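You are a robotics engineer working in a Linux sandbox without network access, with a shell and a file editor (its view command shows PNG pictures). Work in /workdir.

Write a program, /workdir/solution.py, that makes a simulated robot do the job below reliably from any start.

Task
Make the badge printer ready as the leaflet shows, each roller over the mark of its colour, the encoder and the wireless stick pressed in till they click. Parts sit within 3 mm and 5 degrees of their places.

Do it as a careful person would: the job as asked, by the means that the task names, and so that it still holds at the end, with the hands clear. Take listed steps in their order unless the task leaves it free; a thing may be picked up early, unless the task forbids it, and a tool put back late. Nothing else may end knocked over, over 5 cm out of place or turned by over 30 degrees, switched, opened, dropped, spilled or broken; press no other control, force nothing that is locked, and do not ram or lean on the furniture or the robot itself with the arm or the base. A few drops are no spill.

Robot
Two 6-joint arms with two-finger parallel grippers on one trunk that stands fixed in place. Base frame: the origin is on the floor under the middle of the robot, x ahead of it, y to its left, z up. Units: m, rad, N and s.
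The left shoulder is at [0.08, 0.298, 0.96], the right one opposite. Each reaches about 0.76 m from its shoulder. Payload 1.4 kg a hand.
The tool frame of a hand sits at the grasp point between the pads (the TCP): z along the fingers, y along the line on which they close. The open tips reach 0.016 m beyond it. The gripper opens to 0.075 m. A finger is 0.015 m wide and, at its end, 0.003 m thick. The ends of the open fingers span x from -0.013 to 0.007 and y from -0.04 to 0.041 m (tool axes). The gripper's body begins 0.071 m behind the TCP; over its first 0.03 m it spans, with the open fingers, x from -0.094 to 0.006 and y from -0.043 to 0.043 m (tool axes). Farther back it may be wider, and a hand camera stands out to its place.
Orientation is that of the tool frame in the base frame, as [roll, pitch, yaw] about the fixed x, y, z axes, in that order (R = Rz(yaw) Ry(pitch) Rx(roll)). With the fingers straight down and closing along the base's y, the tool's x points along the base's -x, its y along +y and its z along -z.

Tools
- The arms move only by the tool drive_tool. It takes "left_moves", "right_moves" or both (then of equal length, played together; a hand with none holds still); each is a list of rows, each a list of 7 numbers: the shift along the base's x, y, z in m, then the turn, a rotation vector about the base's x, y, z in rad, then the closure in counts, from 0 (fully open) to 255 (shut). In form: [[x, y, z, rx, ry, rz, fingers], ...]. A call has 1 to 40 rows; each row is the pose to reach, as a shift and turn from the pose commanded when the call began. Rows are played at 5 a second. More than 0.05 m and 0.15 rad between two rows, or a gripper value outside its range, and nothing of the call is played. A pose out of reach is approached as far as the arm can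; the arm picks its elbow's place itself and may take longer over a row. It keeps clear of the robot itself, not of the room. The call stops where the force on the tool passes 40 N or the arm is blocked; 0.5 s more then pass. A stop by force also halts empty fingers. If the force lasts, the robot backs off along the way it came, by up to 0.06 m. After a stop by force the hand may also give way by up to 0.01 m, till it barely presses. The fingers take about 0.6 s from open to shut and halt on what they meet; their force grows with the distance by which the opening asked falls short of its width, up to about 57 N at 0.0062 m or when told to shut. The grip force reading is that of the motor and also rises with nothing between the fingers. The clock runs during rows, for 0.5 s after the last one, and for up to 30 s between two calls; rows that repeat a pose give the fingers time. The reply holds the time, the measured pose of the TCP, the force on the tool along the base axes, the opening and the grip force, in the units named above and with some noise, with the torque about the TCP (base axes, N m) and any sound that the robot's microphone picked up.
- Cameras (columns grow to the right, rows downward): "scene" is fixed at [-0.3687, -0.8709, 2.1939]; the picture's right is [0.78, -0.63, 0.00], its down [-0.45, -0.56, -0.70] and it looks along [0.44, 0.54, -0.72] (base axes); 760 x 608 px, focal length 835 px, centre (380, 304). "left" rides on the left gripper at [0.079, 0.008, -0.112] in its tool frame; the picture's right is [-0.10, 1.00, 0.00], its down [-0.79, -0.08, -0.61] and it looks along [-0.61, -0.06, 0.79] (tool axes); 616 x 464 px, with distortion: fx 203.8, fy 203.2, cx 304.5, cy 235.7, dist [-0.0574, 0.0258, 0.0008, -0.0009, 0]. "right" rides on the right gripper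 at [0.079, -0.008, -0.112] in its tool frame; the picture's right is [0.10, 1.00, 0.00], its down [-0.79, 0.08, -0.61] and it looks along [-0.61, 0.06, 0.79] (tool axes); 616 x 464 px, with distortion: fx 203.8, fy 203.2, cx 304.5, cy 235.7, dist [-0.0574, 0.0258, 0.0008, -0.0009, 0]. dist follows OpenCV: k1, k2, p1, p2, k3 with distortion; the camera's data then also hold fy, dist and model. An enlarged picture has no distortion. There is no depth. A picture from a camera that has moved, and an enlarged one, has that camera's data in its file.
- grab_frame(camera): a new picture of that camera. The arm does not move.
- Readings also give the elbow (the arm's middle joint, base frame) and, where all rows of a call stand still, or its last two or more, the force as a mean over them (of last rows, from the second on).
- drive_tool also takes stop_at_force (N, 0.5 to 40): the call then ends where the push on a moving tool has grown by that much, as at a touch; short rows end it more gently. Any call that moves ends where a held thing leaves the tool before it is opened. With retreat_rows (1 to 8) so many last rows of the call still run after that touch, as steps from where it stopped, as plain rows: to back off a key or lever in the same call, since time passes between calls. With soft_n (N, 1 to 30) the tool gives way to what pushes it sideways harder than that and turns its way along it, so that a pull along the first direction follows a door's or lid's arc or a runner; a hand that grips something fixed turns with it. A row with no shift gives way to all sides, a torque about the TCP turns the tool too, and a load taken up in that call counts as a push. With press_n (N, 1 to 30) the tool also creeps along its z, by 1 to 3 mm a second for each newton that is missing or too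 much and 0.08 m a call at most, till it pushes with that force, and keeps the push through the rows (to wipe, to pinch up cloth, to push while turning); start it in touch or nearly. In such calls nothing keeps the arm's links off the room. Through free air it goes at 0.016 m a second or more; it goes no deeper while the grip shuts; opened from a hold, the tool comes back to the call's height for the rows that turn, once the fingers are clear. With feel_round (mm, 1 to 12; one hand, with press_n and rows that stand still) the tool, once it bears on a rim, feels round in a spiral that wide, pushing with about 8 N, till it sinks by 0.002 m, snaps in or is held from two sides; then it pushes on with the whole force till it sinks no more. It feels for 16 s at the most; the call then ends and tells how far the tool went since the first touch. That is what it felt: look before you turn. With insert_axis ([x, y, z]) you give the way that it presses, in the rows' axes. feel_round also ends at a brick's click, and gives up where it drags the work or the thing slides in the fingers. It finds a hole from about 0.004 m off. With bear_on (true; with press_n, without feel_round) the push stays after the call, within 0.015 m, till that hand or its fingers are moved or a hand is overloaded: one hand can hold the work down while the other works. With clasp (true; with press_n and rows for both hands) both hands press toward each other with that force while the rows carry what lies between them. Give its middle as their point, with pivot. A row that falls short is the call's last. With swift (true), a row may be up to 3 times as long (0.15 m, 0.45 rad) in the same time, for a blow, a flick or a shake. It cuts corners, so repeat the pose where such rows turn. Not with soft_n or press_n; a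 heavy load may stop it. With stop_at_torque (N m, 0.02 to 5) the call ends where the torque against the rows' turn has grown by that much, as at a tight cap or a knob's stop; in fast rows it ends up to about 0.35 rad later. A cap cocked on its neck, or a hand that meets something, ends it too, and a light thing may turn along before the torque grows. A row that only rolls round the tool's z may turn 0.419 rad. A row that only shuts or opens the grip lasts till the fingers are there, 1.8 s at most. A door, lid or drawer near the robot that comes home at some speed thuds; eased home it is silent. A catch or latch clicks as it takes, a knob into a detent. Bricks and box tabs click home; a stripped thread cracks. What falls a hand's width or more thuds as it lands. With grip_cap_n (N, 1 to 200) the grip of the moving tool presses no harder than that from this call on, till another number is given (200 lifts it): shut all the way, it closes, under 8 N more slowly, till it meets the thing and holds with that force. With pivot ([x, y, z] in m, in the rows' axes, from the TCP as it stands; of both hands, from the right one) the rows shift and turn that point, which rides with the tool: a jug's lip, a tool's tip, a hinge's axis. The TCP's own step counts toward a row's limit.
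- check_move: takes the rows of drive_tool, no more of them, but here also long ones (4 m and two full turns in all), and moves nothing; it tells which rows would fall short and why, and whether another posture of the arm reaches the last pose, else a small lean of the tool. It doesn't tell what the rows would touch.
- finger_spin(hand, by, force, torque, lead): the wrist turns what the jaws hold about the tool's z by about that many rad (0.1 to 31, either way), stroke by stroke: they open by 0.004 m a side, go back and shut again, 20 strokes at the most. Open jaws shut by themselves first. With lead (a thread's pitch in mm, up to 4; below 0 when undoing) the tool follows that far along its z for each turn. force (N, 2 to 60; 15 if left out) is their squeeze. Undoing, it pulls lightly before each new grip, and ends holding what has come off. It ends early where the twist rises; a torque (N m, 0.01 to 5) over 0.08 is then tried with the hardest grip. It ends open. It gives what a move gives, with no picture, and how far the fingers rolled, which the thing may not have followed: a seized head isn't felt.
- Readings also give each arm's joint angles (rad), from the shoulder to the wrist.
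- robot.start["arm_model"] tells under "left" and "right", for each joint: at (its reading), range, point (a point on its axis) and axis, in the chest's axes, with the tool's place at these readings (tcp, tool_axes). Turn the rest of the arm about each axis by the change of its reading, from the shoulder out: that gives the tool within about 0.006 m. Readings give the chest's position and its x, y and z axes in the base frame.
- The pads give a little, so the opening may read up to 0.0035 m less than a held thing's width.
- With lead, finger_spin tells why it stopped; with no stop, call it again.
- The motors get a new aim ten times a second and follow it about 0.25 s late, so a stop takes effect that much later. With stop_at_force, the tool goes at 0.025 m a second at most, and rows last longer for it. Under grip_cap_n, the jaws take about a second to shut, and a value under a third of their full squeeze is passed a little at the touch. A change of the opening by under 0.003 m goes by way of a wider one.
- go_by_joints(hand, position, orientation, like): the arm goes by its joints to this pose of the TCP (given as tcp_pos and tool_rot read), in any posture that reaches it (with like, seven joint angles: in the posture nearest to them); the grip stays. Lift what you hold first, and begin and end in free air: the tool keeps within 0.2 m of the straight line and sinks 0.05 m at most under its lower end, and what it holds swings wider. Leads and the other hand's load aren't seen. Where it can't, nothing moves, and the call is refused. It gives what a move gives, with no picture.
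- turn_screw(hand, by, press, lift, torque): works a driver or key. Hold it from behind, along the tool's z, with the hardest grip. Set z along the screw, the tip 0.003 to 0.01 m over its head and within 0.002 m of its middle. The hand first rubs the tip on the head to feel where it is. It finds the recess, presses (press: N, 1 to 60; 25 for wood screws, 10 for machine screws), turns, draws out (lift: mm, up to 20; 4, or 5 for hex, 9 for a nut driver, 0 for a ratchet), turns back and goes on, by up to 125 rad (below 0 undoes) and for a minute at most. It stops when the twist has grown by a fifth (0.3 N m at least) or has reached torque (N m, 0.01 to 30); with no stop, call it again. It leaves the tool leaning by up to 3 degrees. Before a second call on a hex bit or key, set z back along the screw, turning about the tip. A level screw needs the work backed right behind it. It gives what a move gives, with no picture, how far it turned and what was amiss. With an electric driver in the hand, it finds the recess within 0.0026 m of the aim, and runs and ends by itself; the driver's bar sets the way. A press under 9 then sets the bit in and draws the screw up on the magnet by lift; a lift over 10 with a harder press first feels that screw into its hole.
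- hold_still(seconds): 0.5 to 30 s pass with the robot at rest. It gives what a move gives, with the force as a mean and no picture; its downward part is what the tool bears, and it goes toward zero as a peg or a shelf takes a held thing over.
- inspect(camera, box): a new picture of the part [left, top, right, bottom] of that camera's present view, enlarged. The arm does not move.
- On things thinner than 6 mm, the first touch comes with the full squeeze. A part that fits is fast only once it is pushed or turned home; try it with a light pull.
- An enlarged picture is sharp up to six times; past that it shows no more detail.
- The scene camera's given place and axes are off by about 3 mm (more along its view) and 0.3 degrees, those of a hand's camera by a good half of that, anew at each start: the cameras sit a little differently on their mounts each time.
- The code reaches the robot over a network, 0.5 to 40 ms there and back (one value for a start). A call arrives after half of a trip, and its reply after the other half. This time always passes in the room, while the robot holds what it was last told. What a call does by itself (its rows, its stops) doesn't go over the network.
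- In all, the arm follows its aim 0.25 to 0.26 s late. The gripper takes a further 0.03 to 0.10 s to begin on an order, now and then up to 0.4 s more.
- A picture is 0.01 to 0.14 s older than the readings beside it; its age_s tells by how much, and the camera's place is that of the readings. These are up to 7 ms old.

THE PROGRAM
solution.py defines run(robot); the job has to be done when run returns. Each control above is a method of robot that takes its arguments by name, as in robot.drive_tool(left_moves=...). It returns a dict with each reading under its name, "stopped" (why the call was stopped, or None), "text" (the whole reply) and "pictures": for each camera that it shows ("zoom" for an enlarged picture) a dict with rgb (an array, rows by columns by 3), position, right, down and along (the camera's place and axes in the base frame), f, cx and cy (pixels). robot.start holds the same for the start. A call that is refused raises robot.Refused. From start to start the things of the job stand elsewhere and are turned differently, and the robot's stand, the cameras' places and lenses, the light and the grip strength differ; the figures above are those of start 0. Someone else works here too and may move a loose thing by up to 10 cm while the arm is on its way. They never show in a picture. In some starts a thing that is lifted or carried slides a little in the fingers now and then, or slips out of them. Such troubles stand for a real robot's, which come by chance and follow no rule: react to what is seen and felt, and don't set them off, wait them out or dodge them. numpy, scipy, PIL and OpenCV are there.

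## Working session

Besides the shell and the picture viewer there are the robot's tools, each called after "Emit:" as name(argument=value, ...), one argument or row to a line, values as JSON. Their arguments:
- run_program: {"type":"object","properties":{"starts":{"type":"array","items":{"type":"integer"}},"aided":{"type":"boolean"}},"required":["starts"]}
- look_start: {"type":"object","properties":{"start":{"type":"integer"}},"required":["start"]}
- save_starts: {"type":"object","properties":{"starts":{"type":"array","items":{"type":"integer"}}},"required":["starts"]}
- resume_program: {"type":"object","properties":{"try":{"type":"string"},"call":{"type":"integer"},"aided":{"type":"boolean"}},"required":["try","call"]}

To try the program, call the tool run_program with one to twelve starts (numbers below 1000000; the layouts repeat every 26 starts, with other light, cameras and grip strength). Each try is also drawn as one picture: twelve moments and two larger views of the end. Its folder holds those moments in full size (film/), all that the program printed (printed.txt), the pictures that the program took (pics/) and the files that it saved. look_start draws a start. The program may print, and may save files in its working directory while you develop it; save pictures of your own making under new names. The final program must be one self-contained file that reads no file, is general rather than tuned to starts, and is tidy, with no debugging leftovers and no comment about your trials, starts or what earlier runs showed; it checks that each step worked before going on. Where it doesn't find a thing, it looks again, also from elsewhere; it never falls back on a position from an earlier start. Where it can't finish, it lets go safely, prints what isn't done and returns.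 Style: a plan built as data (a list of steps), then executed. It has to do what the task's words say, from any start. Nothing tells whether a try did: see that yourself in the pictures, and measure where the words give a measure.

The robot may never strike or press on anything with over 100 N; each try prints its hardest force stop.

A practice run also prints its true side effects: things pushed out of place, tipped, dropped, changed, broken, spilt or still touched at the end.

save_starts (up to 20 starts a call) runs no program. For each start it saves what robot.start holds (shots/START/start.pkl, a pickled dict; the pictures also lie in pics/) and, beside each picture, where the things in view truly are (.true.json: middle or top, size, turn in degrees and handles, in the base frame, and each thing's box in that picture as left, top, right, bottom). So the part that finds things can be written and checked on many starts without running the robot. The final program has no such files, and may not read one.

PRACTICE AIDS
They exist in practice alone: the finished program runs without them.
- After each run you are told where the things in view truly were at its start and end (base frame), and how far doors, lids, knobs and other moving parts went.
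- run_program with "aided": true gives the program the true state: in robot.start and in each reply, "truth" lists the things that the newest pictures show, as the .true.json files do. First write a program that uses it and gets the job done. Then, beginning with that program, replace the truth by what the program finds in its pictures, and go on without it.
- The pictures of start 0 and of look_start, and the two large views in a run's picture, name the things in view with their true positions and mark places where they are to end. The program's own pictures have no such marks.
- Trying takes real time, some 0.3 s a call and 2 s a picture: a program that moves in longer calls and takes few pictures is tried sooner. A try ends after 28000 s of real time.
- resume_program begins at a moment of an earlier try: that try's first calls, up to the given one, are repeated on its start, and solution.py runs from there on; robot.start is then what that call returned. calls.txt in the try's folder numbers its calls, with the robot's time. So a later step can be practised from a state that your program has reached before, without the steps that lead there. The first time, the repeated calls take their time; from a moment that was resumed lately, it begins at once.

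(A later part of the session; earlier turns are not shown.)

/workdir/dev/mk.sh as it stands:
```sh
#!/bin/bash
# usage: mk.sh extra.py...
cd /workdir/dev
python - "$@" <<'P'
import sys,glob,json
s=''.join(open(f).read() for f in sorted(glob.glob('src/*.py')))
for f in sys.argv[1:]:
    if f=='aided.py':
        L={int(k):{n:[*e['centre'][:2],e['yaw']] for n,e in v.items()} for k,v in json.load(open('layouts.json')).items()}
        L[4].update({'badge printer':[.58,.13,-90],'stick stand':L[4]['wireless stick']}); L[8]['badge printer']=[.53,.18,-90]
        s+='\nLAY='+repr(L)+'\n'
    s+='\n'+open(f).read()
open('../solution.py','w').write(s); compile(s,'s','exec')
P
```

```bash
cd /workdir/dev; grep -n "count / 200" src/f_plan.py; ./mk.sh devlog.py; wc -l ../solution.py; ls /workdir/runs | tail -5; pgrep -af python | head
```

```text
182:        if hopes[n] >= bound - count / 200:
1949 ../solution.py
022_start29
022_start30
022_start32
022_start36
022_start40
```

Emit:
run_program(
  starts=[56,57,61,64],
)

```text
start 56: the program ran to its end; ended at 549 s after 266 calls; force stops 0; side effects: none; picture: runs/023_start56/film.png
truly, at the start (base frame, m): feed roller middle [0.369, 0.271, 0.757], turned -100.0 degrees; cleaning roller middle [0.377, 0.318, 0.757], turned -100.0 degrees; ribbon cassette middle [0.408, 0.469, 0.754], turned 43.0 degrees; printer hood middle [0.584, 0.481, 0.78], turned 7.0 degrees; card hopper middle [0.562, -0.212, 0.766], turned -149.0 degrees; blank card stack middle [0.417, -0.25, 0.75], turned -14.0 degrees; card weight middle [0.478, -0.339, 0.75], turned 179.0 degrees; hopper lid middle [0.402, -0.11, 0.751], turned -40.0 degrees; card catcher middle [0.599, -0.377, 0.754], turned -26.0 degrees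; card encoder middle [0.589, 0.376, 0.75], turned -80.0 degrees; wireless stick middle [0.467, -0.004, 0.769], turned -72.0 degrees; stick stand middle [0.467, -0.004, 0.749], turned -72.0 degrees; roller rest middle [0.373, 0.294, 0.752], turned -100.0 degrees; badge printer middle [0.58, 0.13, 0.79], turned -90.0 degrees
truly, at the end (base frame, m): feed roller middle [0.579, 0.156, 0.815], turned -90.0 degrees; cleaning roller middle [0.58, 0.103, 0.815], turned -90.0 degrees; ribbon cassette middle [0.58, 0.129, 0.843], turned 90.0 degrees; printer hood middle [0.58, 0.13, 0.842], turned 90.0 degrees; card hopper middle [0.58, -0.001, 0.828], turned -90.0 degrees; blank card stack middle [0.375, -0.237, 0.767], turned -19.0 degrees; card weight middle [0.478, -0.339, 0.75], turned 179.0 degrees; hopper lid middle [0.402, -0.11, 0.751], turned -40.0 degrees; card catcher middle [0.599, -0.377, 0.754], turned -26.0 degrees; card encoder middle [0.58, 0.13, 0.812], turned -90.0 degrees; wireless stick middle [0.467, -0.004, 0.769], turned -72.0 degrees; roller rest middle [0.374, 0.294, 0.752], turned -101.0 degrees
t254 hood: it has been moved
t258 hood: it has been moved
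t425 card stack: it slipped out of the fingers
t538 Stopped: not found: card stack. Not done: put the blank cards into the hopper; lay the weight on the cards; pu

start 57: the program ran to its end; ended at 755 s after 371 calls; force stops 0; side effects: none; picture: runs/023_start57/film.png
truly, at the start (base frame, m): feed roller middle [0.427, 0.216, 0.757], turned -116.0 degrees; cleaning roller middle [0.447, 0.26, 0.757], turned -116.0 degrees; ribbon cassette middle [0.481, 0.457, 0.754], turned -160.0 degrees; printer hood middle [0.736, 0.515, 0.78], turned -63.0 degrees; card hopper middle [0.619, -0.129, 0.766], turned -85.0 degrees; blank card stack middle [0.497, -0.166, 0.75], turned 49.0 degrees; card weight middle [0.529, -0.285, 0.75], turned -87.0 degrees; hopper lid middle [0.442, -0.017, 0.751], turned -132.0 degrees; card catcher middle [0.759, -0.286, 0.754], turned -168.0 degrees; card encoder middle [0.348, 0.041, 0.75], turned -115.0 degrees; wireless stick middle [0.404, 0.11, 0.769], turned -118.0 degrees; roller rest middle [0.437, 0.237, 0.752], turned -116.0 degrees; stick stand middle [0.404, 0.11, 0.749], turned -118.0 degrees; badge printer middle [0.58, 0.13, 0.79], turned -90.0 degrees
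truly, at the end (base frame, m): feed roller middle [0.581, 0.156, 0.815], turned -90.0 degrees; cleaning roller middle [0.58, 0.104, 0.815], turned -90.0 degrees; ribbon cassette middle [0.58, 0.13, 0.843], turned 90.0 degrees; printer hood middle [0.581, 0.13, 0.842], turned -90.0 degrees; card hopper middle [0.581, -0.002, 0.828], turned -90.0 degrees; blank card stack middle [0.58, -0.001, 0.816], turned 90.0 degrees; card weight middle [0.582, 0.0, 0.836], turned -90.0 degrees; hopper lid middle [0.58, -0.001, 0.859], turned -90.0 degrees; card catcher middle [0.58, 0.26, 0.816], turned 90.0 degrees; card encoder middle [0.58, 0.13, 0.812], turned -91.0 degrees; wireless stick middle [0.531, 0.26, 0.821], turned 93.0 degrees; roller rest middle [0.438, 0.237, 0.752], turned -116.0 degrees
t748 The printer is ready.

start 61: the program ran to its end; ended at 764 s after 378 calls; force stops 0; side effects: none; picture: runs/023_start61/film.png
truly, at the start (base frame, m): feed roller middle [0.413, 0.072, 0.757], turned -105.0 degrees; cleaning roller middle [0.425, 0.118, 0.757], turned -105.0 degrees; ribbon cassette middle [0.445, 0.434, 0.754], turned -13.0 degrees; printer hood middle [0.612, 0.394, 0.78], turned 12.0 degrees; card hopper middle [0.39, -0.301, 0.766], turned -122.0 degrees; blank card stack middle [0.509, -0.254, 0.75], turned 3.0 degrees; card weight middle [0.562, -0.381, 0.75], turned 126.0 degrees; hopper lid middle [0.43, -0.116, 0.751], turned -22.0 degrees; card catcher middle [0.757, -0.33, 0.754], turned -163.0 degrees; card encoder middle [0.38, 0.206, 0.75], turned 85.0 degrees; wireless stick middle [0.469, -0.012, 0.769], turned -85.0 degrees; roller rest middle [0.419, 0.094, 0.752], turned -105.0 degrees; stick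 stand middle [0.469, -0.012, 0.749], turned -85.0 degrees; badge printer middle [0.58, 0.03, 0.79], turned -90.0 degrees
truly, at the end (base frame, m): feed roller middle [0.58, 0.056, 0.815], turned -90.0 degrees; cleaning roller middle [0.581, 0.003, 0.815], turned -90.0 degrees; ribbon cassette middle [0.58, 0.029, 0.843], turned -90.0 degrees; printer hood middle [0.58, 0.03, 0.842], turned -90.0 degrees; card hopper middle [0.58, -0.101, 0.828], turned -90.0 degrees; blank card stack middle [0.58, -0.101, 0.816], turned 90.0 degrees; card weight middle [0.581, -0.101, 0.836], turned 89.0 degrees; hopper lid middle [0.58, -0.101, 0.859], turned -90.0 degrees; card catcher middle [0.581, 0.159, 0.816], turned 90.0 degrees; card encoder middle [0.58, 0.03, 0.812], turned 89.0 degrees; wireless stick middle [0.531, 0.16, 0.821], turned -91.0 degrees
t758 The printer is ready.

start 64: the program ran to its end; ended at 779 s after 376 calls; force stops 0; side effects: none; picture: runs/023_start64/film.png
truly, at the start (base frame, m): feed roller middle [0.414, 0.094, 0.757], turned -110.0 degrees; cleaning roller middle [0.43, 0.139, 0.757], turned -110.0 degrees; ribbon cassette middle [0.49, 0.377, 0.754], turned -169.0 degrees; printer hood middle [0.745, 0.381, 0.78], turned -174.0 degrees; card hopper middle [0.531, -0.241, 0.766], turned -179.0 degrees; blank card stack middle [0.413, -0.221, 0.75], turned -17.0 degrees; card weight middle [0.717, -0.205, 0.75], turned 140.0 degrees; hopper lid middle [0.361, -0.11, 0.751], turned 53.0 degrees; card catcher middle [0.606, -0.364, 0.754], turned 17.0 degrees; card encoder middle [0.534, 0.256, 0.75], turned -89.0 degrees; wireless stick middle [0.456, -0.043, 0.769], turned -102.0 degrees; stick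 stand middle [0.456, -0.043, 0.749], turned -102.0 degrees; badge printer middle [0.58, 0.03, 0.79], turned -90.0 degrees; roller rest middle [0.422, 0.116, 0.752], turned -110.0 degrees
truly, at the end (base frame, m): feed roller middle [0.58, 0.056, 0.815], turned -90.0 degrees; cleaning roller middle [0.581, 0.004, 0.815], turned -90.0 degrees; ribbon cassette middle [0.58, 0.03, 0.843], turned 90.0 degrees; printer hood middle [0.58, 0.03, 0.842], turned 90.0 degrees; card hopper middle [0.58, -0.102, 0.828], turned -90.0 degrees; blank card stack middle [0.579, -0.103, 0.816], turned 90.0 degrees; card weight middle [0.58, -0.101, 0.836], turned 92.0 degrees; hopper lid middle [0.58, -0.102, 0.859], turned 90.0 degrees; card catcher middle [0.58, 0.159, 0.816], turned -90.0 degrees; wireless stick middle [0.53, 0.16, 0.821], turned -91.0 degrees
t385 card stack: it is not where it was
t773 The printer is ready.
```

```bash
cd /workdir/runs/023_start56; awk '/PLAN card stack/{f=1} f' log.txt | head -70 | cut -c1-220; cat printed.txt | tail -5
```

```text
PLAN card stack right cost6.6 w54 gap 72 tilt20d q[ 12  24 115  22   8  22] -> tilt70u q[-24  50 105  32 -70  81] to [433.0 -252.7 783.0] STAND c195 9.1s
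  r p28 dq[-18.0 -36.2 71.0 -20.6 -7.7 -0.2] miss[0.1 0.3 -0.3 0.4 0.4 0.1] mm[-0.2 -0.1 -0.6] gap71.5 t405 c196 
    pic75 card stack q0.69 n58 d[-0.4 -0.1 -1.5 0.3 0.1 -0.0] sd[1.8 1.9 1.4 0.3 0.3 0.7]
  r p8 dq[-0.0 5.8 2.7 -8.6 -0.2 -0.0] miss[0.0 -0.0 -0.1 0.4 0.2 0.0] mm[-0.6 -0.4 0.4] gap71.5 t408 c198 
    pic76 card stack q0.63 n61 d[-0.3 0.1 -0.4 0.1 0.0 -0.0] sd[0.9 0.8 0.7 0.2 0.3 0.3]
  r p8 dq[0.0 3.6 1.1 -4.9 -0.1 0.0] miss[-0.0 -0.1 0.1 0.1 0.2 -0.0] mm[-1.1 -0.7 -0.1] gap71.5 t410 c200 
  fingers 0.0 -> 53.5
  r p8 dq[-0.1 -6.0 -2.0 8.0 -0.0 -0.1] miss[0.0 -0.0 0.1 -0.0 0.0 0.0] mm[-0.3 0.0 -0.1] gap53.5 t416 c202 
    pic77 card stack q0.46 n40 d[0.0 -2.3 -0.2 -1.4 0.1 -0.0] sd[1.1 1.6 1.8 2.0 1.2 1.2]
    pic77 card stack q0.47 n41 d[0.0 -2.4 -0.3 -1.4 0.1 -0.1] sd[1.1 4.4 5.4 7.0 1.2 1.2]
    pic77 card stack q0.49 n43 d[1.8 -3.3 5.1 -7.6 -1.9 2.0] sd[3.3 7.7 9.4 12.0 5.0 5.0]
RELEASE cost1.2 gap62 dropNone at[433.0 -252.7 -22.5] wanted [433.0 -252.7 -22.5]
   !! ['stopped in row 7 (right hand): the held thing left the tool; the commanded pose is now the measured one']
SAY card stack: it slipped out of the fingers
  fingers 28.7 -> 28.6
  l p28 dq[-31.0 18.5 -42.7 5.0 11.7 14.0] miss[0.1 0.4 0.4 -0.0 0.0 -0.1] mm[-0.6 0.5 -5.2] gap0.0 t431 c207 
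  r p8 dq[-0.0 -6.1 -0.5 6.7 0.0 -0.1] miss[0.0 -1.5 -0.3 2.7 0.1 -1.1] mm[-1.7 0.9 9.5] gap0.0 t434 c208 
  r p28 dq[47.8 -11.9 -50.5 21.5 84.3 -62.2] miss[-0.1 -0.5 0.1 -0.4 -0.0 -0.1] mm[0.6 -0.4 3.4] gap0.0 t444 c212 
    pic78 ? q0.62 n217 d[-0.1 -2.0 2.0 -0.0 -0.2 -0.3] sd[2.2 2.4 1.9 0.3 0.3 0.3]
    pic81 ? q0.70 n250 d[0.6 1.0 1.6 -0.0 -0.0 0.1] sd[2.7 2.5 2.0 0.3 0.3 0.3]
    pic80 catcher q0.72 n58 d[0.4 0.6 -1.6 0.1 -0.1 -0.0] sd[0.8 1.0 1.1 0.2 0.2 0.3]
ROUND [78, 79, 80, 81] prin1.00 leaf0.66 rest0.45 stan0.45 weig0.45 lid0.45 catc0.68
  r p28 dq[4.5 -9.0 14.2 15.6 -6.7 7.4] miss[-0.0 0.0 -0.4 0.4 0.1 0.3] mm[0.0 -0.1 1.7] gap0.0 t457 c217 
  l p28 dq[3.5 -10.2 13.7 16.2 -5.0 6.4] miss[-0.2 -0.3 0.2 0.1 0.1 -0.1] mm[-0.8 -1.9 0.7] gap0.0 t460 c218 
    pic82 ? q0.62 n210 d[2.0 0.3 0.8 0.1 -0.2 0.1] sd[1.8 2.3 1.8 0.2 0.2 0.3]
    pic83 ? q0.50 n6 d[-0.0 0.0 -0.0 -0.0 0.0 0.0] sd[0.4 0.5 0.5 0.1 0.1 0.1]
    pic83 ? q0.54 n6 d[-0.6 0.1 -0.5 0.1 0.0 -0.0] sd[5.5 5.2 5.3 0.6 0.6 0.6]
    pic84 ? q0.61 n40 d[-0.9 0.5 -0.4 0.0 0.1 0.0] sd[2.2 2.4 1.9 0.3 0.2 0.3]
    pic85 ? q0.69 n244 d[-0.5 0.1 0.1 -0.0 0.0 -0.0] sd[1.0 0.5 0.9 0.2 0.2 0.2]
    pic82 roller rest q0.67 n68 d[1.6 -0.1 -0.6 0.0 -0.0 -0.3] sd[0.7 0.6 0.7 0.2 0.2 0.2]
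    pic85 roller rest q0.53 n32 d[1.9 -0.2 -2.4 -0.1 -0.2 -0.1] sd[0.6 0.6 0.8 0.1 0.2 0.2]
    pic85 roller rest q0.79 n50 d[2.4 -1.0 -2.3 -0.3 0.4 -0.7] sd[6.5 4.7 5.8 0.6 0.6 0.6]
    pic82 stick stand q0.48 n15 d[0.3 0.7 -0.7 0.0 -0.0 0.3] sd[0.7 0.7 0.6 0.2 0.2 1.7]
    pic82 stick stand q0.66 n20 d[0.5 1.3 -2.2 0.2 0.0 0.2] sd[6.5 4.6 5.8 0.6 0.6 1.8]
    pic85 stick stand q0.72 n22 d[1.5 1.5 -0.3 -0.2 -0.1 0.0] sd[1.9 1.8 2.4 0.3 0.4 1.4]
    pic84 card weight q0.86 n24 d[1.1 -2.6 -2.5 0.1 -0.2 0.2] sd[1.3 2.1 3.0 0.4 0.3 1.0]
    pic82 hopper lid q0.40 n3 d[0.0 -0.1 -0.6 -0.0 -0.1 -0.1] sd[1.3 2.9 2.4 0.4 0.5 0.6]
    pic82 hopper lid q0.40 n3 d[0.2 0.5 -0.6 -0.0 -0.1 -0.1] sd[6.2 6.6 7.0 0.7 0.8 0.9]
    pic84 hopper lid q0.51 n18 d[0.0 0.1 -0.1 0.0 0.0 0.1] sd[0.6 0.7 0.9 0.3 0.3 0.5]
    pic84 hopper lid q0.54 n19 d[0.3 0.0 -1.1 0.0 0.0 0.1] sd[4.6 4.7 3.7 0.7 0.7 0.8]
    pic85 hopper lid q0.53 n20 d[0.0 0.0 -0.1 0.0 0.0 0.1] sd[0.4 0.4 0.8 0.3 0.3 0.4]
    pic85 hopper lid q0.55 n21 d[0.3 -0.1 -1.1 0.0 0.0 0.1] sd[4.6 4.6 3.6 0.7 0.7 0.7]
    pic84 catcher q0.68 n42 d[0.3 -0.4 0.3 -0.1 -0.0 0.0] sd[0.6 0.9 1.4 0.3 0.3 0.2]
    pic82 hopper lid q0.40 n3 d[0.1 -0.2 -0.7 -0.0 -0.2 -0.1] sd[1.3 2.9 2.4 0.4 0.5 0.8]
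    pic82 hopper lid q0.39 n3 d[0.4 0.3 -0.6 -0.1 -0.1 -0.1] sd[6.2 6.7 7.0 0.7 0.8 1.0]
    pic84 hopper lid q0.53 n19 d[0.0 -0.0 -0.1 0.0 0.0 0.0] sd[0.5 0.5 0.7 0.2 0.3 0.7]
    pic84 hopper lid q0.54 n19 d[0.4 -0.2 -1.0 0.0 0.0 -0.0] sd[4.6 4.7 3.6 0.6 0.7 0.9]
ROUND [82, 83, 84, 85] prin1.00 leaf0.66 rest0.75 stan0.64 weig0.77 lid0.48 catc0.68
  r p28 dq[-7.2 27.3 -23.2 -19.9 3.9 -98.9] miss[0.1 0.4 -0.3 -0.1 0.2 0.1] mm[1.2 1.1 -1.4] gap0.0 t469 c223 
  l p28 dq[-24.5 27.9 -24.6 -18.6 -6.2 66.1] miss[-0.2 0.9 -1.0 0.7 -0.1 -0.3] mm[1.0 -1.1 -2.7] gap0.0 t473 c224 
    pic86 ? q0.42 n101 d[0.6 0.5 1.3 0.1 -0.1 -0.1] sd[1.9 2.1 1.6 0.3 0.3 0.3]
    pic86 ? q0.42 n101 d[0.6 0.8 1.5 0.2 -0.2 -0.1] sd[5.2 4.8 4.4 0.7 0.7 0.7]
    pic87 ? q0.46 n22 d[-0.1 -0.1 -0.1 -0.0 0.1 0.0] sd[0.5 0.4 0.7 0.2 0.2 0.2]
    pic87 ? q0.47 n22 d[0.2 -1.0 -0.9 -0.1 0.4 0.1] sd[4.8 4.4 4.1 0.6 0.6 0.6]
    pic88 ? q0.51 n11 d[1.7 -0.0 0.6 0.0 -0.1 -0.1] sd[2.4 2.2 1.9 0.3 0.3 0.3]
    pic88 ? q0.53 n11 d[1.9 0.2 0.3 0.0 -0.1 -0.1] sd[5.9 4.9 5.1 0.7 0.7 0.7]
    pic89 ? q0.49 n26 d[-0.2 -0.2 0.2 -0.0 -0.0 0.0] sd[1.1 0.9 1.3 0.2 0.2 0.3]
    pic89 ? q0.50 n26 d[-1.4 -1.5 2.2 -0.0 0.0 0.0] sd[5.5 4.5 4.9 0.6 0.6 0.7]
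    pic86 roller rest q0.29 n25 d[0.3 0.7 -1.0 0.1 -0.2 -0.1] sd[0.5 0.7 1.0 0.2 0.2 0.2]
    pic86 roller rest q0.68 n62 d[2.8 0.2 -3.3 0.0 -0.3 -0.7] sd[4.4 4.9 4.3 0.6 0.6 0.6]
    pic89 card weight q0.49 n10 d[-0.9 -0.6 0.7 -0.0 0.1 -0.3] sd[1.0 1.4 1.4 0.2 0.2 0.7]
    pic89 card weight q0.51 n11 d[-1.0 -1.1 0.2 -0.1 0.1 -0.4] sd[4.6 4.9 4.3 0.6 0.6 0.9]
    pic89 hopper lid q0.42 n17 d[0.2 -0.8 -0.8 -0.1 -0.1 0.0] sd[0.6 0.8 1.0 0.3 0.2 0.5]
    pic89 hopper lid q0.51 n22 d[0.2 -4.7 -1.5 -0.4 -0.0 -0.1] sd[4.8 4.5 4.2 0.7 0.6 0.8]
ROUND [86, 87, 88, 89] prin1.00 leaf0.66 rest0.75 stan0.64 weig0.77 lid0.48 catc0.68
  r p28 dq[-28.7 -20.6 22.0 1.3 -9.4 73.3] miss[-0.2 -0.3 0.2 -0.2 -0.1 -0.3] mm[-0.7 -1.5 0.8] gap0.0 t481 c229 
  l p28 dq[-6.5 -6.6 2.4 5.4 1.4 -86.1] miss[0.1 0.2 -0.5 0.4 0.2 0.1] mm[0.2 0.5 0.5] gap0.0 t486 c230 
    pic90 ? q0.60 n264 d[-1.8 -2.7 0.7 -0.2 0.1 -0.0] sd[1.8 2.1 1.3 0.3 0.3 0.3]
    pic91 ? q0.46 n144 d[-0.1 0.2 0.2 0.1 -0.1 0.0] sd[0.3 0.3 0.4 0.1 0.1 0.1]
    pic91 ? q0.46 n145 d[0.1 0.3 0.1 0.3 -0.3 0.0] sd[4.6 4.5 3.7 0.6 0.6 0.6]
t254 hood: it has been moved
t258 hood: it has been moved
t425 card stack: it slipped out of the fingers
t538 Stopped: not found: card stack. Not done: put the blank cards into the hopper; lay the weight on the cards; pu
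```

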